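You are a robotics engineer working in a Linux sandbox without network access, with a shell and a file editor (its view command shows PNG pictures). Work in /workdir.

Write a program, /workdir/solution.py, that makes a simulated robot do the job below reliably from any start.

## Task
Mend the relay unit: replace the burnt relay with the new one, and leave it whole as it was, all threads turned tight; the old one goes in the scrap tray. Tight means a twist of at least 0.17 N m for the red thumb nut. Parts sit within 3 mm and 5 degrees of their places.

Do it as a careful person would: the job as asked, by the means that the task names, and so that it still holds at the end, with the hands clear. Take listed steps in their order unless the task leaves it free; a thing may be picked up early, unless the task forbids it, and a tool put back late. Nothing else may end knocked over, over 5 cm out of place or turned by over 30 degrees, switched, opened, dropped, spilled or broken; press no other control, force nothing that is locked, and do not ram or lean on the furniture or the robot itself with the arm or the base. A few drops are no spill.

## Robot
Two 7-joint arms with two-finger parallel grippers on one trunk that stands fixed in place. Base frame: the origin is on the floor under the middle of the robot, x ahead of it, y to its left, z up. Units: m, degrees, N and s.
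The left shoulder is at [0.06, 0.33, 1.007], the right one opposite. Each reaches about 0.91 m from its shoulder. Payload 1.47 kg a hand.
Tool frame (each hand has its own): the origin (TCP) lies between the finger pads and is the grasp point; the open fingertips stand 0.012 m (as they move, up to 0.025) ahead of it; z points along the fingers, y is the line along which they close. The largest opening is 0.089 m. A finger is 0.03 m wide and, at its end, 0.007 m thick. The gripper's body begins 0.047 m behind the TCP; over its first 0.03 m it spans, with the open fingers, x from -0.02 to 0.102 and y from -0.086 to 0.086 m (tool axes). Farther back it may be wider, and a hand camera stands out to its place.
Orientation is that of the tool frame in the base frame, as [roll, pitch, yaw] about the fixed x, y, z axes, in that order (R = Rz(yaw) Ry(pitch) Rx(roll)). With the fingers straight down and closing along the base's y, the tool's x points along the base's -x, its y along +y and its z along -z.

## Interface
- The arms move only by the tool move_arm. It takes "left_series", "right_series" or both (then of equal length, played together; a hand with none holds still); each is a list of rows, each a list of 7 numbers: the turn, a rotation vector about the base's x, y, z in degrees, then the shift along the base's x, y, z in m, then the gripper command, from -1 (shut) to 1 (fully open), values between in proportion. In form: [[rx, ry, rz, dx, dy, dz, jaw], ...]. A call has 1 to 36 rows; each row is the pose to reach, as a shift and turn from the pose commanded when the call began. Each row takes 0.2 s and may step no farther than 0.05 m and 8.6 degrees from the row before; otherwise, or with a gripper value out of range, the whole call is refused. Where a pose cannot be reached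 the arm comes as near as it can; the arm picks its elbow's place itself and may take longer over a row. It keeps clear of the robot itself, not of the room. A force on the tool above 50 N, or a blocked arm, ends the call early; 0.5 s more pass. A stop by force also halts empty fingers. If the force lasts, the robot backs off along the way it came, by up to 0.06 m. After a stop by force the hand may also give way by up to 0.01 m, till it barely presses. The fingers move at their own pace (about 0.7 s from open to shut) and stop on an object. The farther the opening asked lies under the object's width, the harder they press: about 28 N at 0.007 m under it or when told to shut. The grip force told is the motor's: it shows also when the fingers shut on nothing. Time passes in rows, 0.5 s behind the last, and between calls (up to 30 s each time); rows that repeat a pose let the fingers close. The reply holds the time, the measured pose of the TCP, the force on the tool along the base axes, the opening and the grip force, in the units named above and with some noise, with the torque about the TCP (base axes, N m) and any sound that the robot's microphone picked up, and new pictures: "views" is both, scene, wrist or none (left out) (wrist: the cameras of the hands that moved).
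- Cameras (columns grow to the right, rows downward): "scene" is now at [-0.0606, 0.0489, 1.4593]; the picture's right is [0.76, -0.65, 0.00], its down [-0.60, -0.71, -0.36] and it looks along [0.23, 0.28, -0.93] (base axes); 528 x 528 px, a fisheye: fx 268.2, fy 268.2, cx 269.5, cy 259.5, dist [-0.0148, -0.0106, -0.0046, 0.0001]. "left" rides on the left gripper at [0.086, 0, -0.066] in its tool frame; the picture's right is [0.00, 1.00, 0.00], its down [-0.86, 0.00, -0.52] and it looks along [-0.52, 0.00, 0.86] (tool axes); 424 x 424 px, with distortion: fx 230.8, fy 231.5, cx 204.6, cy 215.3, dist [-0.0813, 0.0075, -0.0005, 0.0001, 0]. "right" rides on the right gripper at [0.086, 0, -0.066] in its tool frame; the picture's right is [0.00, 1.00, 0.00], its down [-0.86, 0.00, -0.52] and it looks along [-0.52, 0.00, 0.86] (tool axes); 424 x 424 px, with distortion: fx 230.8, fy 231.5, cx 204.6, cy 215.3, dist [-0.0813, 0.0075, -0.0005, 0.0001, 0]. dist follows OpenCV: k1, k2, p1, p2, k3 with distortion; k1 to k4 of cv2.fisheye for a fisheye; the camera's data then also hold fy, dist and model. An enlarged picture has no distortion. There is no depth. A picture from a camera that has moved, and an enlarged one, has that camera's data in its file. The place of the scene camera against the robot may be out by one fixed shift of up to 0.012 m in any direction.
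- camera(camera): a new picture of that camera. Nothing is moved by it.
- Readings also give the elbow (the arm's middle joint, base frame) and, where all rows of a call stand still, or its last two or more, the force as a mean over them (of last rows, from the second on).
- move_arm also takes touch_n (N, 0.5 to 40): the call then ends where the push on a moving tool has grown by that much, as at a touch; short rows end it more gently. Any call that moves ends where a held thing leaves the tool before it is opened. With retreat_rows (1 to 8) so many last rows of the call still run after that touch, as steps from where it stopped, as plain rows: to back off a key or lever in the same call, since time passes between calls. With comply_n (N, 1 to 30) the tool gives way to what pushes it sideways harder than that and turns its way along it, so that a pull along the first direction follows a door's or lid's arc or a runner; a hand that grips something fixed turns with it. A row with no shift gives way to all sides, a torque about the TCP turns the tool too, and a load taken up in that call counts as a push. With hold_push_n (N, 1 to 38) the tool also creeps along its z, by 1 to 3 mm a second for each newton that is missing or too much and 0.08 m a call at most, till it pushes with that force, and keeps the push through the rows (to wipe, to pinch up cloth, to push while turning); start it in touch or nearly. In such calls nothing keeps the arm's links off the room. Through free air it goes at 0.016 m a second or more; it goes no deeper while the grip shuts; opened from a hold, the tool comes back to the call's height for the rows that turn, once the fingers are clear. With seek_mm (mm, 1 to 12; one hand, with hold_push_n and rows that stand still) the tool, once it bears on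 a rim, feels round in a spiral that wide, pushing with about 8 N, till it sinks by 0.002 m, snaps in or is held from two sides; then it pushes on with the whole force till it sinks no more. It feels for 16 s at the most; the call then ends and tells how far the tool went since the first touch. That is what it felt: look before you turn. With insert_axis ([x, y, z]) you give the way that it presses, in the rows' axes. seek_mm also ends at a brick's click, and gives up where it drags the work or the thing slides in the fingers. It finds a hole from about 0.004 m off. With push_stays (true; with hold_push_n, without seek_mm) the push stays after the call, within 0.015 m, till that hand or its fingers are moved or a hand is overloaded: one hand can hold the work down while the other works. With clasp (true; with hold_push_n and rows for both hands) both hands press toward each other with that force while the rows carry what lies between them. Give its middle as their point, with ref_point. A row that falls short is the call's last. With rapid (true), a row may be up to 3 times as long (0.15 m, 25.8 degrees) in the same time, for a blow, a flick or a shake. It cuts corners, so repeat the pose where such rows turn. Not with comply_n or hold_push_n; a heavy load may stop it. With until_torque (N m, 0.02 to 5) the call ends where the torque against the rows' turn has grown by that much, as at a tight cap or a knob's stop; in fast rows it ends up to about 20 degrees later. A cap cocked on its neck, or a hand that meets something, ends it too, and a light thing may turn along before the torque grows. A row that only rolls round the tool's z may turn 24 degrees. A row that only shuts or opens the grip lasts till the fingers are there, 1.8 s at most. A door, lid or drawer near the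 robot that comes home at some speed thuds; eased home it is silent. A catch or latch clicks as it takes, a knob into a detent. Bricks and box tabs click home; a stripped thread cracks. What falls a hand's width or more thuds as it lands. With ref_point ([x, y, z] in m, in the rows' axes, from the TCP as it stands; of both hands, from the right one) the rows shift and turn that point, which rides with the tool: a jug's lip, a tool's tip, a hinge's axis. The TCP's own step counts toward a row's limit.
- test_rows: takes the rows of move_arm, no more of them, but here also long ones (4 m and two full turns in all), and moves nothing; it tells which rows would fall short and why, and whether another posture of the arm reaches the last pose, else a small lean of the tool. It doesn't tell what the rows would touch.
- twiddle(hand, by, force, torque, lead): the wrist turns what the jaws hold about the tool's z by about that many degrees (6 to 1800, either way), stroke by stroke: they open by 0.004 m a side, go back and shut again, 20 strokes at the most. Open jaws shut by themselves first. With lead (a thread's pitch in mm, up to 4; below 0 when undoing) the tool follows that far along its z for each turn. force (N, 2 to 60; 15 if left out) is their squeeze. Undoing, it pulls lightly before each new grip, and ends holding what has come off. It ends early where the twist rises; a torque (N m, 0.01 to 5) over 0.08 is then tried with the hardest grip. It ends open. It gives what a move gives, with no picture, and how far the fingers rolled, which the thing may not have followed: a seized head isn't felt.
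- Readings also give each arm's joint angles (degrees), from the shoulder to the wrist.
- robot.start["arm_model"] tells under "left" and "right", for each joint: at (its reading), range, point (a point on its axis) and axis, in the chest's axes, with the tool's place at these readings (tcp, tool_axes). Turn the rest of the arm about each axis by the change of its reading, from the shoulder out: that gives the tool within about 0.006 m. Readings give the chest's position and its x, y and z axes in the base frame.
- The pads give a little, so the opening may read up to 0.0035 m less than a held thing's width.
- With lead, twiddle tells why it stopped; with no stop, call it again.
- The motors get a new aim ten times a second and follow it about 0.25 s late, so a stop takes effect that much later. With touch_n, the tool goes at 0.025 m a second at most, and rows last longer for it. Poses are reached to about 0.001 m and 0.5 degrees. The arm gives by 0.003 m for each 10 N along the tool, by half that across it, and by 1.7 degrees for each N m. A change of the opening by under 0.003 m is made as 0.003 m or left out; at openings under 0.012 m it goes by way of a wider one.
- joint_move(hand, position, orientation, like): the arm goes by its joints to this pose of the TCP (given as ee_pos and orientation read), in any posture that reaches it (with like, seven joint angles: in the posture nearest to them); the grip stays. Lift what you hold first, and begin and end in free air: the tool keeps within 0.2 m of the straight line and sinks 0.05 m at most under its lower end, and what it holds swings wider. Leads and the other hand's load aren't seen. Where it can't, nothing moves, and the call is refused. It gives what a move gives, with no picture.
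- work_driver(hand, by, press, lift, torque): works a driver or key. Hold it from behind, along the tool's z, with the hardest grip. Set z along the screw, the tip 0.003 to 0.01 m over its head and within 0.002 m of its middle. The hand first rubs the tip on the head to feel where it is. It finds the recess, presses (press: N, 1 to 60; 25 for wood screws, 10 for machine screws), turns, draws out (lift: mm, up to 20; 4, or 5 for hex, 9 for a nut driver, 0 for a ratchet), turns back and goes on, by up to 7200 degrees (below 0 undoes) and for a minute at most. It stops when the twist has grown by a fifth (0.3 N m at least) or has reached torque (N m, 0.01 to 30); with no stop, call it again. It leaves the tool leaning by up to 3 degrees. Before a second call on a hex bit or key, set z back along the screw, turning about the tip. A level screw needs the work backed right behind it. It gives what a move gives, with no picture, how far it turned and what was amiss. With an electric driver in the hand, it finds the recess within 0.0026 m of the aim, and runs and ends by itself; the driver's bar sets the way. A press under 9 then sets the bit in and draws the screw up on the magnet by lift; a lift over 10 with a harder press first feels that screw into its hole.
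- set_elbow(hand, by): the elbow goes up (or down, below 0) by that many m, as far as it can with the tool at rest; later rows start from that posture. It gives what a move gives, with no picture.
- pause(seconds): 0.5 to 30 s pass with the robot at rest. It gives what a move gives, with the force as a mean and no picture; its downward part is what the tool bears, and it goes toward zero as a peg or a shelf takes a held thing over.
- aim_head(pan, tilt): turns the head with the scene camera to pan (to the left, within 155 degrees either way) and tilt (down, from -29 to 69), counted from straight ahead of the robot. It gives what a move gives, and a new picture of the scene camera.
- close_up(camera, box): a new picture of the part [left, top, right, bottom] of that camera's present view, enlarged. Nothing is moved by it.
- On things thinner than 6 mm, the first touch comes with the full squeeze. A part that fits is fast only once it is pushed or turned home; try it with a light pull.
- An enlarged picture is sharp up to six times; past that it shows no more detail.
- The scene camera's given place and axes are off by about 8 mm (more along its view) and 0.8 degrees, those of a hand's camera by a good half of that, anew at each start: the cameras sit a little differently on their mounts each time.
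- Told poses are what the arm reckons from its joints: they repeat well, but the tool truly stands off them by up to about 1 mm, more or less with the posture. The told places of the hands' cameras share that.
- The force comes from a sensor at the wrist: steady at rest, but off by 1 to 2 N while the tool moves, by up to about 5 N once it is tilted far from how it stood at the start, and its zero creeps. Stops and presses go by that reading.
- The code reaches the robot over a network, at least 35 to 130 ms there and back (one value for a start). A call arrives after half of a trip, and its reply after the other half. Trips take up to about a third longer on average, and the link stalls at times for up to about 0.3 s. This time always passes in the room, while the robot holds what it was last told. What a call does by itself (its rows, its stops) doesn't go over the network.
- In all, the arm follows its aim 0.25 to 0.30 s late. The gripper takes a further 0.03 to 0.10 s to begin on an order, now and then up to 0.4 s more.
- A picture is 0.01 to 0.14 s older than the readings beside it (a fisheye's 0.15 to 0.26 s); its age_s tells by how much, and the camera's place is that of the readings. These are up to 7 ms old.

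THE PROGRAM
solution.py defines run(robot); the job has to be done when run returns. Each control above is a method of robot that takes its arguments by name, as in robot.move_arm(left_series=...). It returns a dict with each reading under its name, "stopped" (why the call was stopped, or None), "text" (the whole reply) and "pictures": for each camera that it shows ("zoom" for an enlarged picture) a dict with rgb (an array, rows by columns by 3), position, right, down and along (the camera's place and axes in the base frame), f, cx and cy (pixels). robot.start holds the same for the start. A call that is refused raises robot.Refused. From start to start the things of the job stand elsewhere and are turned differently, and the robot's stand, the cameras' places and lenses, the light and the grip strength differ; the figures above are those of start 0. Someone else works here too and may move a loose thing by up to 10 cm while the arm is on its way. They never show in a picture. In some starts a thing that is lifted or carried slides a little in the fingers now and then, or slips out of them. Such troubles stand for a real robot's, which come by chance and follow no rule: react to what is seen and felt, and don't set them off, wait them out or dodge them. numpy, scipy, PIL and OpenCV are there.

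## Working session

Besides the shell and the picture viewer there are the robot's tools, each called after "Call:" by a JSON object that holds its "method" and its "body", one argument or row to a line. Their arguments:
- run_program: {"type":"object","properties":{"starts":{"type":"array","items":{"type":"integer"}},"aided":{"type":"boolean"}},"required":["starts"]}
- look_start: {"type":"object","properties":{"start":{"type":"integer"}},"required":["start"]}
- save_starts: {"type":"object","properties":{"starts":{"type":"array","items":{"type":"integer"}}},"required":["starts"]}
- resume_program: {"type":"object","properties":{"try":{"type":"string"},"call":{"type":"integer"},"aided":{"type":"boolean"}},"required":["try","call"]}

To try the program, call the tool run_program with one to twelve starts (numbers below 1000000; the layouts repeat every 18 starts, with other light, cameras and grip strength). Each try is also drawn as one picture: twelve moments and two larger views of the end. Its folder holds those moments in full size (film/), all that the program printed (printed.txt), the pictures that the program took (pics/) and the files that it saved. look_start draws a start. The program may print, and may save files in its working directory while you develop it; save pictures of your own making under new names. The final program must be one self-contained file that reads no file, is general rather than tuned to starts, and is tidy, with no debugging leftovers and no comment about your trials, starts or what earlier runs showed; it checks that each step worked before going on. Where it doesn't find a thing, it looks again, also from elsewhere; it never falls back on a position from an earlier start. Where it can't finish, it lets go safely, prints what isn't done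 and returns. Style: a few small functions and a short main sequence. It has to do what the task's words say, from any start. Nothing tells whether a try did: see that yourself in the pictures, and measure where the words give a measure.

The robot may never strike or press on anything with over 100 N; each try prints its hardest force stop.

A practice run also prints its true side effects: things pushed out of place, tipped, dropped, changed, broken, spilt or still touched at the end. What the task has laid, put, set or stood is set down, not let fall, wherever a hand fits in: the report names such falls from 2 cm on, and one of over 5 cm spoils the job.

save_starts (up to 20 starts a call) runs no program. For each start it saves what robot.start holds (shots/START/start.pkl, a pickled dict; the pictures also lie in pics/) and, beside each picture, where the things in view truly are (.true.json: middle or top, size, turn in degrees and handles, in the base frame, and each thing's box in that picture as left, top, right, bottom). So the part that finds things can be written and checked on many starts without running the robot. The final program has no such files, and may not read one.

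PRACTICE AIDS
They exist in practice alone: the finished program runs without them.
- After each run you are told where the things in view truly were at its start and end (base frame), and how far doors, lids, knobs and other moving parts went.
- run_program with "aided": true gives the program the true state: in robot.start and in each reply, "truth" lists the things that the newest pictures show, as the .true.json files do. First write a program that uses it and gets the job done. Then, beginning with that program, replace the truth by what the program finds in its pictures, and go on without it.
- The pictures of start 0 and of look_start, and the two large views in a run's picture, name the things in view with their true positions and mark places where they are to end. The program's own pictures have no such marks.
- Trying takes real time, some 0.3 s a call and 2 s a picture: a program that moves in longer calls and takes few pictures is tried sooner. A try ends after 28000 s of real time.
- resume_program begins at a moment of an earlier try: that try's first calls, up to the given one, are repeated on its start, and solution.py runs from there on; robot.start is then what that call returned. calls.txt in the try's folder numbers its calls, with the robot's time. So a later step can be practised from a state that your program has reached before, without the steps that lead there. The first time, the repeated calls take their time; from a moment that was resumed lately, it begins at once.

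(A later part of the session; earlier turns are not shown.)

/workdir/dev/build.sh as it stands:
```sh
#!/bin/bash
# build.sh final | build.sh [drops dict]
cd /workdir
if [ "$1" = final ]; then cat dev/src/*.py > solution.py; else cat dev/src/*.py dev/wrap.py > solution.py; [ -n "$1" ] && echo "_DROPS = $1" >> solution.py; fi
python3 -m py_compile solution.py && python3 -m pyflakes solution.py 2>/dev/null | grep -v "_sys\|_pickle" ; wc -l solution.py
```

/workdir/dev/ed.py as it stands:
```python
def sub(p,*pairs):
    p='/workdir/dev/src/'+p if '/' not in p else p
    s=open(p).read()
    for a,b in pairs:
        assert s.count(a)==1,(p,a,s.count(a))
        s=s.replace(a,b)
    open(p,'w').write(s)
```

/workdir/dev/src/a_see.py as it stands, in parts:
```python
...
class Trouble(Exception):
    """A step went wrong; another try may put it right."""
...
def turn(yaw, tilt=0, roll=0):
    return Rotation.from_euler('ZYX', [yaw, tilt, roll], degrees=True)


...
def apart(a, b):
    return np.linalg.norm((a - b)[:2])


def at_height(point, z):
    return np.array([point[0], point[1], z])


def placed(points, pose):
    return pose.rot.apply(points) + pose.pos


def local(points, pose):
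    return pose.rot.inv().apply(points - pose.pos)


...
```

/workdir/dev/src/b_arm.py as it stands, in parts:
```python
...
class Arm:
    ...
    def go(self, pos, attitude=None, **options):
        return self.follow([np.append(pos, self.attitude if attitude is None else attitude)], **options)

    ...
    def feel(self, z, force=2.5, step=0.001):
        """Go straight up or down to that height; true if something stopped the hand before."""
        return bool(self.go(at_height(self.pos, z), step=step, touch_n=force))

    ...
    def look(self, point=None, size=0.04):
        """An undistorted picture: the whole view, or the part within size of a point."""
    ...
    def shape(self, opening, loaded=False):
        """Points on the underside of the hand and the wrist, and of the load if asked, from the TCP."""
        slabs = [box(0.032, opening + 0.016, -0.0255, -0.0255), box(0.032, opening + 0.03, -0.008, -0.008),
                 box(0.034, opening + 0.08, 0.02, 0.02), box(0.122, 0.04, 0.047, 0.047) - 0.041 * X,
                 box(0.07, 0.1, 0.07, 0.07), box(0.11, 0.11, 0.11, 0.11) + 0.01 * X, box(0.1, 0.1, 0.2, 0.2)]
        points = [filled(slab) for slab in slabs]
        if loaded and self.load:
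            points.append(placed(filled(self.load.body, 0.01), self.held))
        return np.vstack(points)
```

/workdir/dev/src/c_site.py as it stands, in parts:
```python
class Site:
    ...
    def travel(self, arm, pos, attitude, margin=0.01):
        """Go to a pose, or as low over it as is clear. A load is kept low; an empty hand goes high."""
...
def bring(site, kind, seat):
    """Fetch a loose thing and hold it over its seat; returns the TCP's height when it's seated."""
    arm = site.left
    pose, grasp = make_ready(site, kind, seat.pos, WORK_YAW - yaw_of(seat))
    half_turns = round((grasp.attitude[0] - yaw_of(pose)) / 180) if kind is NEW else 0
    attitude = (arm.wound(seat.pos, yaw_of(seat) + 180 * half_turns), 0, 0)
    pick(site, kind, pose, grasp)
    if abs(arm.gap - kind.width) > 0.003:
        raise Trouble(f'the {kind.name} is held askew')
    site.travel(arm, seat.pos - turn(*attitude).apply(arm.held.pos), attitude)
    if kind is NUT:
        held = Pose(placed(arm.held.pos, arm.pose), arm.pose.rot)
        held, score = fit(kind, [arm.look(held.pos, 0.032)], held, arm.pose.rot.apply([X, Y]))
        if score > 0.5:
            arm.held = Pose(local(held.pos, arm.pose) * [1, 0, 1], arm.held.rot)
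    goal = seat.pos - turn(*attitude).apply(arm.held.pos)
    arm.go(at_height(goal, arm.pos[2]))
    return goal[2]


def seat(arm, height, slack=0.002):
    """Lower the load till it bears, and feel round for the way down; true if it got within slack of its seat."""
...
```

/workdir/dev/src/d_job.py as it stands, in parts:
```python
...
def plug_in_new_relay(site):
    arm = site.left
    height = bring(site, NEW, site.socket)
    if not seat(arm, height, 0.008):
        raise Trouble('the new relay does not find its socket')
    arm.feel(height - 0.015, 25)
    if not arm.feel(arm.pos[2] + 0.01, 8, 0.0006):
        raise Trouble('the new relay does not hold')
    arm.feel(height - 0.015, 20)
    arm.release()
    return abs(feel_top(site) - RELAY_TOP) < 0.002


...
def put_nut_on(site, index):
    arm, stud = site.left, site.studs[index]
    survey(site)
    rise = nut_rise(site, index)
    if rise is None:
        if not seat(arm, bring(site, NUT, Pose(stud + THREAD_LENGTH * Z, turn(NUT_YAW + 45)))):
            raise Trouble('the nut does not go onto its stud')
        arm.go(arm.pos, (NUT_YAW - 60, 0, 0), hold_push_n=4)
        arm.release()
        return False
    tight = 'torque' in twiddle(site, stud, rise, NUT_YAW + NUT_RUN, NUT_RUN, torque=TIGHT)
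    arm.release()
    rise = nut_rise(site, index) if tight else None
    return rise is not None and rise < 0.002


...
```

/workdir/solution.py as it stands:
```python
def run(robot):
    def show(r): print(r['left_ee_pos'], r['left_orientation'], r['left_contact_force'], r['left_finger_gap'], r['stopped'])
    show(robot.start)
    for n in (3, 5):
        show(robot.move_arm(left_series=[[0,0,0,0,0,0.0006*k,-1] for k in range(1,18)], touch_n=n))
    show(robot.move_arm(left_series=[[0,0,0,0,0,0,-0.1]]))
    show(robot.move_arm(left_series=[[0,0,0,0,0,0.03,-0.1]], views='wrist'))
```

View /workdir/dev/m.png

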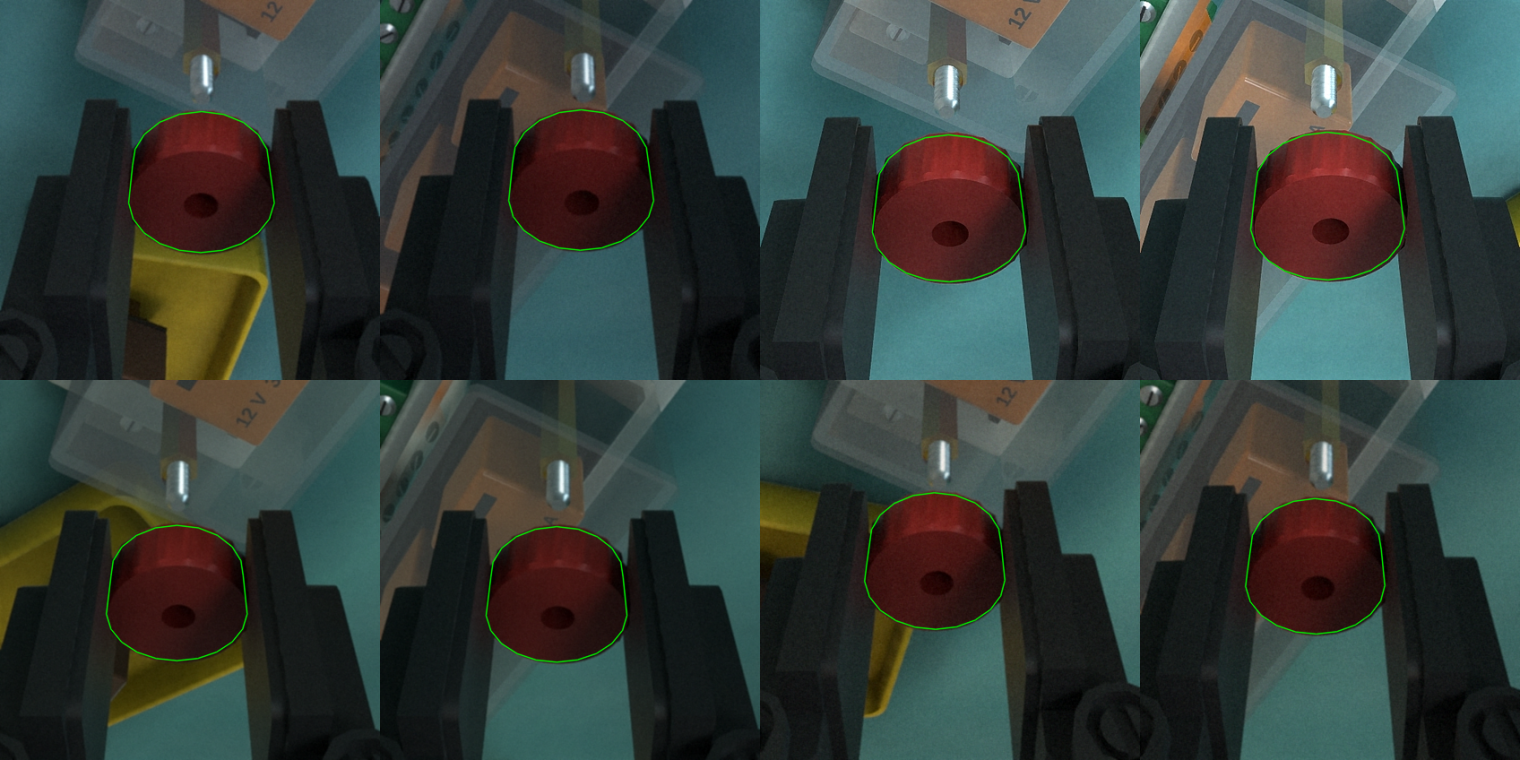

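```bash
cd /workdir/dev; python3 - <<'E'
from ed import sub
sub('b_arm.py',
('''box(0.122, 0.04, 0.047, 0.047) - 0.041 * X,
                 box(0.07''','''box(0.122, 0.044, 0.047, 0.077) - 0.041 * X,
                 box(0.07'''))
sub('c_site.py',
('''    if kind is NUT:
        held = Pose(placed(arm.held.pos, arm.pose), arm.pose.rot)
        held, score = fit(kind, [arm.look(held.pos, 0.032)], held, arm.pose.rot.apply([X, Y]))
        if score > 0.5:
            arm.held = Pose(local(held.pos, arm.pose) * [1, 0, 1], arm.held.rot)
    goal = seat.pos - turn(*attitude).apply(arm.held.pos)
    arm.go(at_height(goal, arm.pos[2]))
    return goal[2]
''','''    if kind is NUT:
        held = Pose(placed(arm.held.pos, arm.pose), arm.pose.rot)
        if apart(fit(kind, [arm.look(held.pos, 0.032)], held, held.rot.apply([X, Y]))[0].pos, held.pos) > 0.0022:
            raise Trouble('the nut has slid in the fingers')
    return seat.pos[2] + kind.grip
'''))
sub('d_job.py',
("    arm.feel(height - 0.015, 25)\n","    arm.feel(height - 0.03, 25)\n"),
("    arm.feel(height - 0.015, 20)\n","    arm.feel(height - 0.03, 20)\n"),
('''        arm.go(arm.pos, (NUT_YAW - 60, 0, 0), hold_push_n=4)
''','''        arm.go(arm.pos, (NUT_YAW - 60, 0, 0), hold_push_n=4)
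        if not arm.feel(arm.pos[2] + 0.01, 6, 0.0006):
            raise Trouble('the nut does not catch its thread')
'''),
("rise < 0.002","rise < 0.0015"))
E
grep -n "def bring" -A18 src/c_site.py
```

```text
368:def bring(site, kind, seat):
369-    """Fetch a loose thing and hold it over its seat; returns the TCP's height when it's seated."""
370-    arm = site.left
371-    pose, grasp = make_ready(site, kind, seat.pos, WORK_YAW - yaw_of(seat))
372-    half_turns = round((grasp.attitude[0] - yaw_of(pose)) / 180) if kind is NEW else 0
373-    attitude = (arm.wound(seat.pos, yaw_of(seat) + 180 * half_turns), 0, 0)
374-    pick(site, kind, pose, grasp)
375-    if abs(arm.gap - kind.width) > 0.003:
376-        raise Trouble(f'the {kind.name} is held askew')
377-    site.travel(arm, seat.pos - turn(*attitude).apply(arm.held.pos), attitude)
378-    if kind is NUT:
379-        held = Pose(placed(arm.held.pos, arm.pose), arm.pose.rot)
380-        if apart(fit(kind, [arm.look(held.pos, 0.032)], held, held.rot.apply([X, Y]))[0].pos, held.pos) > 0.0022:
381-            raise Trouble('the nut has slid in the fingers')
382-    return seat.pos[2] + kind.grip
383-
384-
385-def seat(arm, height, slack=0.002):
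386-    """Lower the load till it bears, and feel round for the way down; true if it got within slack of its seat."""
```

```bash
cd /workdir/dev; python3 - <<'E'
from ed import sub
sub('c_site.py',
('''    site.travel(arm, seat.pos - turn(*attitude).apply(arm.held.pos), attitude)
    if kind is NUT:
        held = Pose(placed(arm.held.pos, arm.pose), arm.pose.rot)
        if apart(fit(kind, [arm.look(held.pos, 0.032)], held, held.rot.apply([X, Y]))[0].pos, held.pos) > 0.0022:
            raise Trouble('the nut has slid in the fingers')
    return seat.pos[2] + kind.grip
''','''    goal = seat.pos - turn(*attitude).apply(arm.held.pos)
    site.travel(arm, goal, attitude)
    return goal[2]
'''))
E
cd ..; dev/build.sh final; cp solution.py dev/solution_v1.py; dev/build.sh "{'nut':(0.35,2),'cover':(0.3,1),'new relay':(0.3,1),'burnt relay':(0.4,1)}"
```

```text
1088 solution.py
1179 solution.py
```

Call:
{"method": "run_program", "body": {
  "starts": [0,1,4,6,7,11,13,14,16,17],
  "aided": true
}}

```text
start 0: the program ran to its end; ended at 1460 s after 501 calls; force stops 0; side effects: none; picture: runs/014_start0/film.png
truly, at the start (base frame, m): clear relay cover middle [0.6, 0.15, 0.783], turned -90.0 degrees; relay middle [0.6, 0.192, 0.782], turned -90.0 degrees; relay middle [0.448, 0.162, 0.754], turned 144.0 degrees; relay middle [0.6, 0.108, 0.782], turned -90.0 degrees; red thumb nut middle [0.6, 0.217, 0.814], turned -90.0 degrees; red thumb nut middle [0.6, 0.083, 0.814], turned -90.0 degrees; burnt relay middle [0.6, 0.15, 0.782], turned -90.0 degrees; switcher scrap top [0.502, 0.334, 0.744], turned -55.0 degrees; scrap tray middle [0.502, 0.334, 0.751], turned -55.0 degrees
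truly, at the end (base frame, m): clear relay cover middle [0.6, 0.15, 0.783], turned -90.0 degrees; relay middle [0.6, 0.192, 0.782], turned -90.0 degrees; relay middle [0.6, 0.15, 0.782], turned -90.0 degrees; relay middle [0.6, 0.108, 0.782], turned -90.0 degrees; red thumb nut middle [0.6, 0.217, 0.814], turned 20.0 degrees; red thumb nut middle [0.6, 0.083, 0.814], turned -73.0 degrees; burnt relay middle [0.503, 0.335, 0.762], turned -90.0 degrees; switcher scrap top [0.502, 0.334, 0.744], turned -55.0 degrees; scrap tray middle [0.502, 0.334, 0.751], turned -55.0 degrees; wing nut middle [0.702, -0.27, 0.784], turned -90.0 degrees; steel parts dish middle [0.72, -0.27, 0.781], turned -90.0 degrees; nut middle [0.738, -0.25, 0.778], turned -80.0 degrees; nut middle [0.74, -0.29, 0.778], turned -50.0 degrees; relay unit leaflet middle [0.871, 0.153, 0.873], turned -74.0 degrees
truly, parts that move: top left desk drawer slides from 0 (shut) to 330 (open) mm: 0 at the start, 0 to 0 on the way, 0 at the end
t113.9 INJECTED drop of new relay at [0.4733, 0.1041, 0.8098] row 16 of 18
t118.5 the new relay slipped out of the fingers; looking again
t661.8 INJECTED drop of cover at [0.5996, 0.1494, 0.831] row 6 of 17
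t666.7 the cover slipped out of the fingers; looking again
t950.4 the fingers missed the nut; looking again
t987.5 INJECTED drop of nut at [0.6, 0.2164, 0.8587] row 17 of 19
t994.6 the nut slipped out of the fingers; looking again
t1454.7 The relay unit is mended.
t1460.2 calls 491 cpu 18 elbow y 0.3351

start 1: the program ran to its end; ended at 1455 s after 498 calls; force stops 0; side effects: none; picture: runs/014_start1/film.png
truly, at the start (base frame, m): clear relay cover middle [0.6, 0.15, 0.783], turned -90.0 degrees; relay middle [0.6, 0.192, 0.782], turned -90.0 degrees; relay middle [0.634, -0.051, 0.754], turned -36.0 degrees; relay middle [0.6, 0.108, 0.782], turned -90.0 degrees; red thumb nut middle [0.6, 0.217, 0.814], turned -90.0 degrees; red thumb nut middle [0.6, 0.083, 0.814], turned -90.0 degrees; burnt relay middle [0.6, 0.15, 0.782], turned -90.0 degrees; switcher scrap top [0.65, 0.395, 0.744], turned -93.0 degrees; scrap tray middle [0.65, 0.395, 0.751], turned -93.0 degrees
truly, at the end (base frame, m): clear relay cover middle [0.6, 0.15, 0.783], turned -90.0 degrees; relay middle [0.6, 0.192, 0.782], turned -90.0 degrees; relay middle [0.6, 0.15, 0.782], turned -90.0 degrees; relay middle [0.6, 0.108, 0.782], turned -90.0 degrees; red thumb nut middle [0.6, 0.217, 0.814], turned -45.0 degrees; red thumb nut middle [0.6, 0.083, 0.814], turned -11.0 degrees; burnt relay middle [0.649, 0.396, 0.762], turned -90.0 degrees; switcher scrap top [0.65, 0.395, 0.744], turned -93.0 degrees; scrap tray middle [0.65, 0.395, 0.751], turned -93.0 degrees; relay unit leaflet middle [0.86, 0.245, 0.873], turned -102.0 degrees; wing nut middle [0.702, -0.27, 0.784], turned -90.0 degrees; steel parts dish middle [0.72, -0.27, 0.781], turned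 -90.0 degrees; nut middle [0.738, -0.25, 0.778], turned -80.0 degrees; nut middle [0.74, -0.29, 0.778], turned -50.0 degrees
truly, parts that move: top left desk drawer slides from 0 (shut) to 330 (open) mm: 0 at the start, 0 to 0 on the way, 0 at the end
t651.7 INJECTED drop of burnt relay at [0.6498, 0.3962, 0.8113] row 23 of 24
t660.0 the burnt relay slipped out of the fingers; looking again
t717.1 INJECTED drop of new relay at [0.4476, 0.0984, 0.7897] row 3 of 3
t721.2 the new relay slipped out of the fingers; looking again
t825.2 INJECTED drop of cover at [0.5034, 0.2011, 0.812] row 9 of 17
t830.3 the cover slipped out of the fingers; looking again
t934.0 INJECTED drop of nut at [0.5992, 0.2168, 0.8392] row 12 of 17
t940.5 the nut slipped out of the fingers; looking again
t1167.3 INJECTED drop of nut at [0.5379, 0.0287, 0.7705] row 1 of 3
t1171.3 the nut slipped out of the fingers; looking again
t1448.9 The relay unit is mended.
t1455.1 calls 482 cpu 16 elbow y 0.3528

start 4: the program ran to its end; ended at 3484 s after 2039 calls; force stops 0; side effects: none; picture: runs/014_start4/film.png
truly, at the start (base frame, m): clear relay cover middle [0.65, 0.1, 0.783], turned -90.0 degrees; relay middle [0.65, 0.142, 0.782], turned -90.0 degrees; relay middle [0.719, -0.038, 0.754], turned 109.0 degrees; relay middle [0.65, 0.058, 0.782], turned -90.0 degrees; red thumb nut middle [0.65, 0.167, 0.814], turned -90.0 degrees; red thumb nut middle [0.65, 0.033, 0.814], turned -90.0 degrees; burnt relay middle [0.65, 0.1, 0.782], turned -90.0 degrees; switcher scrap top [0.677, 0.296, 0.744], turned -123.0 degrees; scrap tray middle [0.677, 0.296, 0.751], turned -123.0 degrees; steel parts dish middle [0.77, -0.32, 0.781], turned -90.0 degrees; nut middle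 [0.788, -0.3, 0.778], turned -80.0 degrees
truly, at the end (base frame, m): clear relay cover middle [0.52, 0.17, 0.764], turned -90.0 degrees; relay middle [0.65, 0.142, 0.782], turned -90.0 degrees; relay middle [0.499, 0.024, 0.754], turned -105.0 degrees; relay middle [0.65, 0.058, 0.782], turned -90.0 degrees; red thumb nut middle [0.581, 0.219, 0.747], turned -51.0 degrees; red thumb nut middle [0.591, -0.022, 0.747], turned -73.0 degrees; burnt relay middle [0.678, 0.304, 0.758], turned 0.0 degrees; switcher scrap top [0.677, 0.296, 0.744], turned -123.0 degrees; scrap tray middle [0.677, 0.296, 0.751], turned -123.0 degrees
t594.1 INJECTED drop of cover at [0.6497, 0.0996, 0.8618] row 14 of 17
t600.7 the cover slipped out of the fingers; looking again
t685.8 INJECTED drop of burnt relay at [0.659, 0.1667, 0.8733] row 8 of 21
t691.0 the burnt relay slipped out of the fingers; looking again
t803.4 the new relay is no longer where it was; looking again
t1009.8 INJECTED drop of new relay at [0.4994, 0.0284, 0.7735] row 1 of 3
t1013.7 the new relay slipped out of the fingers; looking again
t1261.4 the new relay will not stand up; looking again
t1508.9 the new relay will not stand up; looking again
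t1754.5 the new relay will not stand up; looking again
t2000.4 the new relay will not stand up; looking again
t2245.4 the new relay will not stand up; looking again
t2492.9 the new relay will not stand up; looking again
t2736.8 the new relay will not stand up; looking again
t2981.9 the new relay will not stand up; looking again
t3227.2 the new relay will not stand up; looking again
t3477.3 the new relay will not stand up; looking again
t3477.3 Not done: plug the new relay in; put the cover on; tighten the left nut; tighten the right nut; see that the burnt relay is still in the tray
t3483.6 calls 2029 cpu 168 elbow y 0.327

start 6: the program ran to its end; ended at 1463 s after 618 calls; force stops 0; side effects: none; picture: runs/014_start6/film.png
truly, at the start (base frame, m): clear relay cover middle [0.6, 0.1, 0.783], turned -90.0 degrees; relay middle [0.6, 0.142, 0.782], turned -90.0 degrees; relay middle [0.518, 0.058, 0.754], turned 141.0 degrees; relay middle [0.6, 0.058, 0.782], turned -90.0 degrees; red thumb nut middle [0.6, 0.167, 0.814], turned -90.0 degrees; red thumb nut middle [0.6, 0.033, 0.814], turned -90.0 degrees; burnt relay middle [0.6, 0.1, 0.782], turned -90.0 degrees; switcher scrap top [0.621, 0.341, 0.744], turned -111.0 degrees; scrap tray middle [0.621, 0.341, 0.751], turned -111.0 degrees; wing nut middle [0.702, -0.32, 0.784], turned -90.0 degrees; steel parts dish middle [0.72, -0.32, 0.781], turned -90.0 degrees
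truly, at the end (base frame, m): clear relay cover middle [0.478, 0.17, 0.764], turned -92.0 degrees; relay middle [0.6, 0.142, 0.782], turned -90.0 degrees; relay middle [0.48, 0.041, 0.758], turned -90.0 degrees; relay middle [0.6, 0.058, 0.782], turned -90.0 degrees; red thumb nut middle [0.54, 0.221, 0.747], turned -42.0 degrees; red thumb nut middle [0.531, -0.03, 0.747], turned -72.0 degrees; burnt relay middle [0.532, 0.145, 0.754], turned -120.0 degrees; switcher scrap top [0.621, 0.341, 0.744], turned -111.0 degrees; scrap tray middle [0.621, 0.341, 0.751], turned -111.0 degrees; steel parts dish middle [0.72, -0.32, 0.781], turned -90.0 degrees
truly, parts that move: top left desk drawer slides from 0 (shut) to 330 (open) mm: 0 at the start, 0 to 0 on the way, 0 at the end
t81.1 INJECTED drop of new relay at [0.5007, 0.0539, 0.8003] row 17 of 19
t88.3 the new relay slipped out of the fingers; looking again
t120.2 the new relay slipped out of the fingers; looking again
t147.1 the new relay slipped out of the fingers; looking again
t729.7 INJECTED drop of cover at [0.601, 0.1009, 0.8367] row 7 of 17
t734.7 the cover slipped out of the fingers; looking again
t825.0 INJECTED drop of burnt relay at [0.6032, 0.123, 0.8724] row 5 of 24
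t829.8 the burnt relay slipped out of the fingers; looking again
t882.0 the burnt relay is no longer where it was; looking again
t939.7 the burnt relay is no longer where it was; looking again
t996.6 the burnt relay is no longer where it was; looking again
t1054.2 the burnt relay is no longer where it was; looking again
t1111.3 the burnt relay is no longer where it was; looking again
t1168.8 the burnt relay is no longer where it was; looking again
t1226.9 the burnt relay is no longer where it was; looking again
t1284.0 the burnt relay is no longer where it was; looking again
t1341.0 the burnt relay is no longer where it was; looking again
t1397.8 the burnt relay is no longer where it was; looking again
t1455.0 the burnt relay is no longer where it was; looking again
t1455.0 Not done: put the burnt relay in the scrap tray; plug the new relay in; put the cover on; tighten the left nut; tighten the right nut; see that the burnt relay is still in the tray
t1463.1 calls 608 cpu 54 elbow y 0.3331

start 7: the program ran to its end; ended at 1721 s after 641 calls; force stops 0; side effects: none; picture: runs/014_start7/film.png
truly, at the start (base frame, m): clear relay cover middle [0.7, 0.1, 0.783], turned -90.0 degrees; relay middle [0.7, 0.142, 0.782], turned -90.0 degrees; relay middle [0.606, 0.004, 0.754], turned 118.0 degrees; relay middle [0.7, 0.058, 0.782], turned -90.0 degrees; red thumb nut middle [0.7, 0.167, 0.814], turned -90.0 degrees; red thumb nut middle [0.7, 0.033, 0.814], turned -90.0 degrees; burnt relay middle [0.7, 0.1, 0.782], turned -90.0 degrees; switcher scrap top [0.637, 0.284, 0.744], turned 76.0 degrees; scrap tray middle [0.637, 0.284, 0.751], turned 76.0 degrees
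truly, at the end (base frame, m): clear relay cover middle [0.7, 0.1, 0.783], turned -90.0 degrees; relay middle [0.7, 0.142, 0.782], turned -90.0 degrees; relay middle [0.7, 0.1, 0.782], turned -90.0 degrees; relay middle [0.7, 0.058, 0.782], turned -90.0 degrees; red thumb nut middle [0.7, 0.167, 0.814], turned -81.0 degrees; red thumb nut middle [0.7, 0.033, 0.814], turned -109.0 degrees; burnt relay middle [0.638, 0.284, 0.762], turned -90.0 degrees; switcher scrap top [0.637, 0.284, 0.744], turned 76.0 degrees; scrap tray middle [0.637, 0.284, 0.751], turned 76.0 degrees
truly, parts that move: top left desk drawer slides from 0 (shut) to 330 (open) mm: 0 at the start, 0 to 0 on the way, 0 at the end
t587.7 INJECTED drop of cover at [0.7004, 0.0992, 0.8744] row 17 of 17
t596.5 the cover slipped out of the fingers; looking again
t685.1 INJECTED drop of burnt relay at [0.7003, 0.0992, 0.8058] row 1 of 6
t689.6 the burnt relay slipped out of the fingers; looking again
t807.3 INJECTED drop of new relay at [0.7003, 0.0997, 0.8058] row 3 of 30
t813.5 the new relay slipped out of the fingers; looking again
t857.9 the new relay is not to be seen; looking again
t1259.9 INJECTED drop of nut at [0.6402, -0.0196, 0.808] row 2 of 13
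t1264.2 the nut slipped out of the fingers; looking again
t1300.2 INJECTED drop of nut at [0.6343, -0.0193, 0.809] row 2 of 13
t1304.5 the nut slipped out of the fingers; looking again
t1716.1 The relay unit is mended.
t1721.3 calls 625 cpu 26 elbow y 0.355

start 11: the program ran to its end; ended at 3679 s after 1967 calls; force stops 0; side effects: none; picture: runs/014_start11/film.png
truly, at the start (base frame, m): clear relay cover middle [0.65, 0.2, 0.783], turned -90.0 degrees; relay middle [0.65, 0.242, 0.782], turned -90.0 degrees; relay middle [0.739, 0.189, 0.754], turned -160.0 degrees; relay middle [0.65, 0.158, 0.782], turned -90.0 degrees; red thumb nut middle [0.65, 0.267, 0.814], turned -90.0 degrees; red thumb nut middle [0.65, 0.133, 0.814], turned -90.0 degrees; burnt relay middle [0.65, 0.2, 0.782], turned -90.0 degrees; switcher scrap top [0.608, 0.428, 0.744], turned -87.0 degrees; scrap tray middle [0.608, 0.428, 0.751], turned -87.0 degrees; wing nut middle [0.752, -0.22, 0.784], turned -90.0 degrees; steel parts dish middle [0.77, -0.22, 0.781], turned -90.0 degrees; nut middle [0.788, -0.2, 0.778], turned -80.0 degrees
truly, at the end (base frame, m): clear relay cover middle [0.515, 0.28, 0.764], turned -93.0 degrees; relay middle [0.65, 0.242, 0.782], turned -90.0 degrees; relay middle [0.501, 0.14, 0.754], turned -105.0 degrees; relay middle [0.65, 0.158, 0.782], turned -90.0 degrees; red thumb nut middle [0.58, 0.331, 0.747], turned -41.0 degrees; red thumb nut middle [0.589, 0.081, 0.747], turned -63.0 degrees; burnt relay middle [0.609, 0.429, 0.762], turned -90.0 degrees; switcher scrap top [0.608, 0.428, 0.744], turned -87.0 degrees; scrap tray middle [0.608, 0.428, 0.751], turned -87.0 degrees
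t738.8 INJECTED drop of new relay at [0.6366, 0.1967, 0.8523] row 13 of 16
t745.3 the new relay slipped out of the fingers; looking again
t1001.4 the new relay will not stand up; looking again
t1252.8 the new relay will not stand up; looking again
t1433.2 the fingers missed the new relay; looking again
t1712.2 the new relay will not stand up; looking again
t1992.1 the new relay will not stand up; looking again
t2271.6 the new relay will not stand up; looking again
t2549.4 the new relay will not stand up; looking again
t2828.2 the new relay will not stand up; looking again
t3107.4 the new relay will not stand up; looking again
t3390.6 the new relay will not stand up; looking again
t3670.8 the new relay will not stand up; looking again
t3670.8 Not done: plug the new relay in; put the cover on; tighten the left nut; tighten the right nut; see that the burnt relay is still in the tray
t3678.6 calls 1963 cpu 160 elbow y 0.362

start 13: the program ran to its end; ended at 1540 s after 693 calls; force stops 0; side effects: none; picture: runs/014_start13/film.png
truly, at the start (base frame, m): clear relay cover middle [0.6, 0.1, 0.783], turned -90.0 degrees; relay middle [0.6, 0.142, 0.782], turned -90.0 degrees; relay middle [0.493, 0.087, 0.754], turned -148.0 degrees; relay middle [0.6, 0.058, 0.782], turned -90.0 degrees; red thumb nut middle [0.6, 0.167, 0.814], turned -90.0 degrees; red thumb nut middle [0.6, 0.033, 0.814], turned -90.0 degrees; burnt relay middle [0.6, 0.1, 0.782], turned -90.0 degrees; switcher scrap top [0.604, 0.275, 0.744], turned -4.0 degrees; scrap tray middle [0.604, 0.275, 0.751], turned -4.0 degrees
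truly, at the end (base frame, m): clear relay cover middle [0.386, 0.115, 0.766], turned -72.0 degrees; relay middle [0.6, 0.142, 0.782], turned -90.0 degrees; relay middle [0.6, 0.1, 0.782], turned -90.0 degrees; relay middle [0.6, 0.058, 0.782], turned -90.0 degrees; red thumb nut middle [0.552, 0.178, 0.747], turned -177.0 degrees; red thumb nut middle [0.53, -0.031, 0.747], turned -72.0 degrees; burnt relay middle [0.607, 0.277, 0.762], turned -90.0 degrees; switcher scrap top [0.604, 0.275, 0.744], turned -4.0 degrees; scrap tray middle [0.604, 0.275, 0.751], turned -4.0 degrees; relay unit leaflet middle [0.851, 0.21, 0.873], turned -80.0 degrees; wing nut middle [0.702, -0.32, 0.784], turned -90.0 degrees; steel parts dish middle [0.72, -0.32, 0.781], turned -90.0 degrees; nut middle [0.738, -0.3, 0.778], turned -80.0 degrees
truly, parts that move: top left desk drawer slides from 0 (shut) to 330 (open) mm: 0 at the start, 0 to 0 on the way, 0 at the end
t588.1 INJECTED drop of cover at [0.5439, 0.1149, 0.8645] row 6 of 16
t593.5 the cover slipped out of the fingers; looking again
t645.3 INJECTED drop of burnt relay at [0.5994, 0.0984, 0.8075] row 3 of 6
t651.6 the burnt relay slipped out of the fingers; looking again
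t773.2 INJECTED drop of new relay at [0.5992, 0.0983, 0.8048] row 24 of 35
t782.8 the new relay slipped out of the fingers; looking again
t937.2 the cover is not to be seen; looking again
t989.8 the cover is not to be seen; looking again
t1046.2 the cover is not to be seen; looking again
t1103.0 the cover is not to be seen; looking again
t1159.5 the cover is not to be seen; looking again
t1217.4 the cover is not to be seen; looking again
t1270.2 the cover is not to be seen; looking again
t1321.8 the cover is not to be seen; looking again
t1373.6 the cover is not to be seen; looking again
t1426.9 the cover is not to be seen; looking again
t1481.7 the cover is not to be seen; looking again
t1534.7 the cover is not to be seen; looking again
t1534.7 Not done: put the cover on; tighten the left nut; tighten the right nut; see that the burnt relay is still in the tray
t1540.3 calls 683 cpu 26 elbow y 0.3612

start 14: the program ran to its end; ended at 1451 s after 463 calls; force stops 0; side effects: none; picture: runs/014_start14/film.png
truly, at the start (base frame, m): clear relay cover middle [0.6, 0.15, 0.783], turned -90.0 degrees; relay middle [0.6, 0.192, 0.782], turned -90.0 degrees; relay middle [0.409, 0.161, 0.754], turned -67.0 degrees; relay middle [0.6, 0.108, 0.782], turned -90.0 degrees; red thumb nut middle [0.6, 0.217, 0.814], turned -90.0 degrees; red thumb nut middle [0.6, 0.083, 0.814], turned -90.0 degrees; burnt relay middle [0.6, 0.15, 0.782], turned -90.0 degrees; switcher scrap top [0.509, 0.352, 0.744], turned -91.0 degrees; scrap tray middle [0.509, 0.352, 0.751], turned -91.0 degrees
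truly, at the end (base frame, m): clear relay cover middle [0.6, 0.15, 0.783], turned -90.0 degrees; relay middle [0.6, 0.192, 0.782], turned -90.0 degrees; relay middle [0.6, 0.15, 0.782], turned -90.0 degrees; relay middle [0.6, 0.108, 0.782], turned -90.0 degrees; red thumb nut middle [0.6, 0.217, 0.814], turned -49.0 degrees; red thumb nut middle [0.6, 0.083, 0.814], turned -69.0 degrees; burnt relay middle [0.51, 0.353, 0.762], turned -90.0 degrees; switcher scrap top [0.509, 0.352, 0.744], turned -91.0 degrees; scrap tray middle [0.509, 0.352, 0.751], turned -91.0 degrees; wing nut middle [0.702, -0.27, 0.784], turned -90.0 degrees; steel parts dish middle [0.72, -0.27, 0.781], turned -90.0 degrees; nut middle [0.738, -0.25, 0.778], turned -80.0 degrees; nut middle [0.74, -0.29, 0.778], turned -50.0 degrees
t80.7 the new relay slipped out of the fingers; looking again
t108.0 INJECTED drop of new relay at [0.4675, 0.0942, 0.796] row 8 of 11
t113.3 the new relay slipped out of the fingers; looking again
t621.2 INJECTED drop of cover at [0.6009, 0.1501, 0.8197] row 3 of 17
t625.8 the cover slipped out of the fingers; looking again
t897.0 the cover does not go over the studs; looking again
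t1444.8 The relay unit is mended.
t1450.7 calls 456 cpu 16 elbow y 0.337

start 16: the program ran to its end; ended at 1520 s after 531 calls; force stops 0; side effects: none; picture: runs/014_start16/film.png
truly, at the start (base frame, m): clear relay cover middle [0.6, 0.2, 0.783], turned -90.0 degrees; relay middle [0.6, 0.242, 0.782], turned -90.0 degrees; relay middle [0.539, 0.021, 0.754], turned -104.0 degrees; relay middle [0.6, 0.158, 0.782], turned -90.0 degrees; red thumb nut middle [0.6, 0.267, 0.814], turned -90.0 degrees; red thumb nut middle [0.6, 0.133, 0.814], turned -90.0 degrees; burnt relay middle [0.6, 0.2, 0.782], turned -90.0 degrees; switcher scrap top [0.62, 0.425, 0.744], turned -83.0 degrees; scrap tray middle [0.62, 0.425, 0.751], turned -83.0 degrees; wing nut middle [0.702, -0.22, 0.784], turned -90.0 degrees; relay unit leaflet middle [0.804, 0.288, 0.873], turned -91.0 degrees
truly, at the end (base frame, m): clear relay cover middle [0.6, 0.199, 0.783], turned -90.0 degrees; relay middle [0.6, 0.242, 0.782], turned -90.0 degrees; relay middle [0.6, 0.2, 0.782], turned -91.0 degrees; relay middle [0.6, 0.158, 0.782], turned -90.0 degrees; red thumb nut middle [0.6, 0.267, 0.814], turned -20.0 degrees; red thumb nut middle [0.6, 0.133, 0.814], turned -85.0 degrees; burnt relay middle [0.622, 0.419, 0.758], turned -90.0 degrees; switcher scrap top [0.62, 0.425, 0.744], turned -83.0 degrees; scrap tray middle [0.62, 0.425, 0.751], turned -83.0 degrees; relay unit leaflet middle [0.804, 0.288, 0.873], turned -91.0 degrees; wing nut middle [0.702, -0.22, 0.784], turned -90.0 degrees; steel parts dish middle [0.72, -0.22, 0.781], turned -90.0 degrees; nut middle [0.74, -0.24, 0.778], turned -50.0 degrees
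truly, parts that move: parts scale tare button slides from 0 (shut) to 2 (open) mm: -0 at the start, -0 to -0 on the way, -0 at the end; top left desk drawer slides from 0 (shut) to 330 (open) mm: 0 at the start, 0 to 0 on the way, 0 at the end
t651.8 INJECTED drop of burnt relay at [0.6111, 0.3203, 0.8146] row 15 of 24
t658.5 the burnt relay slipped out of the fingers; looking again
t802.5 INJECTED drop of new relay at [0.5999, 0.198, 0.8048] row 21 of 35
t811.2 the new relay slipped out of the fingers; looking again
t1004.5 INJECTED drop of nut at [0.6004, 0.2648, 0.859] row 11 of 13
t1011.9 the nut slipped out of the fingers; looking again
t1234.7 INJECTED drop of nut at [0.5302, 0.0682, 0.7712] row 1 of 3
t1238.4 the nut slipped out of the fingers; looking again
t1514.0 The relay unit is mended.
t1519.7 calls 518 cpu 21 elbow y 0.3661

start 17: the program ran to its end; ended at 1579 s after 521 calls; force stops 0; side effects: none; picture: runs/014_start17/film.png
truly, at the start (base frame, m): clear relay cover middle [0.55, 0.1, 0.783], turned -90.0 degrees; relay middle [0.55, 0.142, 0.782], turned -90.0 degrees; relay middle [0.55, -0.132, 0.754], turned -173.0 degrees; relay middle [0.55, 0.058, 0.782], turned -90.0 degrees; red thumb nut middle [0.55, 0.167, 0.814], turned -90.0 degrees; red thumb nut middle [0.55, 0.033, 0.814], turned -90.0 degrees; burnt relay middle [0.55, 0.1, 0.782], turned -90.0 degrees; switcher scrap top [0.553, 0.326, 0.744], turned -114.0 degrees; scrap tray middle [0.553, 0.326, 0.751], turned -114.0 degrees; relay unit leaflet middle [0.83, 0.217, 0.873], turned -102.0 degrees
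truly, at the end (base frame, m): clear relay cover middle [0.551, 0.099, 0.783], turned -90.0 degrees; relay middle [0.55, 0.142, 0.782], turned -90.0 degrees; relay middle [0.55, 0.1, 0.782], turned -90.0 degrees; relay middle [0.55, 0.058, 0.782], turned -90.0 degrees; red thumb nut middle [0.55, 0.167, 0.814], turned 105.0 degrees; red thumb nut middle [0.55, 0.033, 0.814], turned -71.0 degrees; burnt relay middle [0.555, 0.326, 0.762], turned -90.0 degrees; switcher scrap top [0.553, 0.326, 0.744], turned -114.0 degrees; scrap tray middle [0.553, 0.326, 0.751], turned -114.0 degrees; wing nut middle [0.652, -0.32, 0.784], turned -90.0 degrees; relay unit leaflet middle [0.83, 0.217, 0.873], turned -102.0 degrees; steel parts dish middle [0.67, -0.32, 0.781], turned -90.0 degrees; nut middle [0.688, -0.3, 0.778], turned -80.0 degrees; nut middle [0.69, -0.34, 0.778], turned -50.0 degrees
truly, parts that move: top left desk drawer slides from 0 (shut) to 330 (open) mm: 0 at the start, 0 to 0 on the way, 0 at the end; parts scale tare button slides from 0 (shut) to 2 (open) mm: -0 at the start, -0 to -0 on the way, -0 at the end
t106.9 INJECTED drop of new relay at [0.3956, 0.0327, 0.8067] row 17 of 17
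t114.1 the new relay slipped out of the fingers; looking again
t401.6 INJECTED drop of nut at [0.5497, 0.1678, 0.8476] row 1 of 4
t405.5 the nut slipped out of the fingers; looking again
t796.9 INJECTED drop of burnt relay at [0.5527, 0.2146, 0.8234] row 14 of 24
t803.6 the burnt relay slipped out of the fingers; looking again
t1572.8 The relay unit is mended.
t1579.0 calls 511 cpu 17 elbow y 0.364
```

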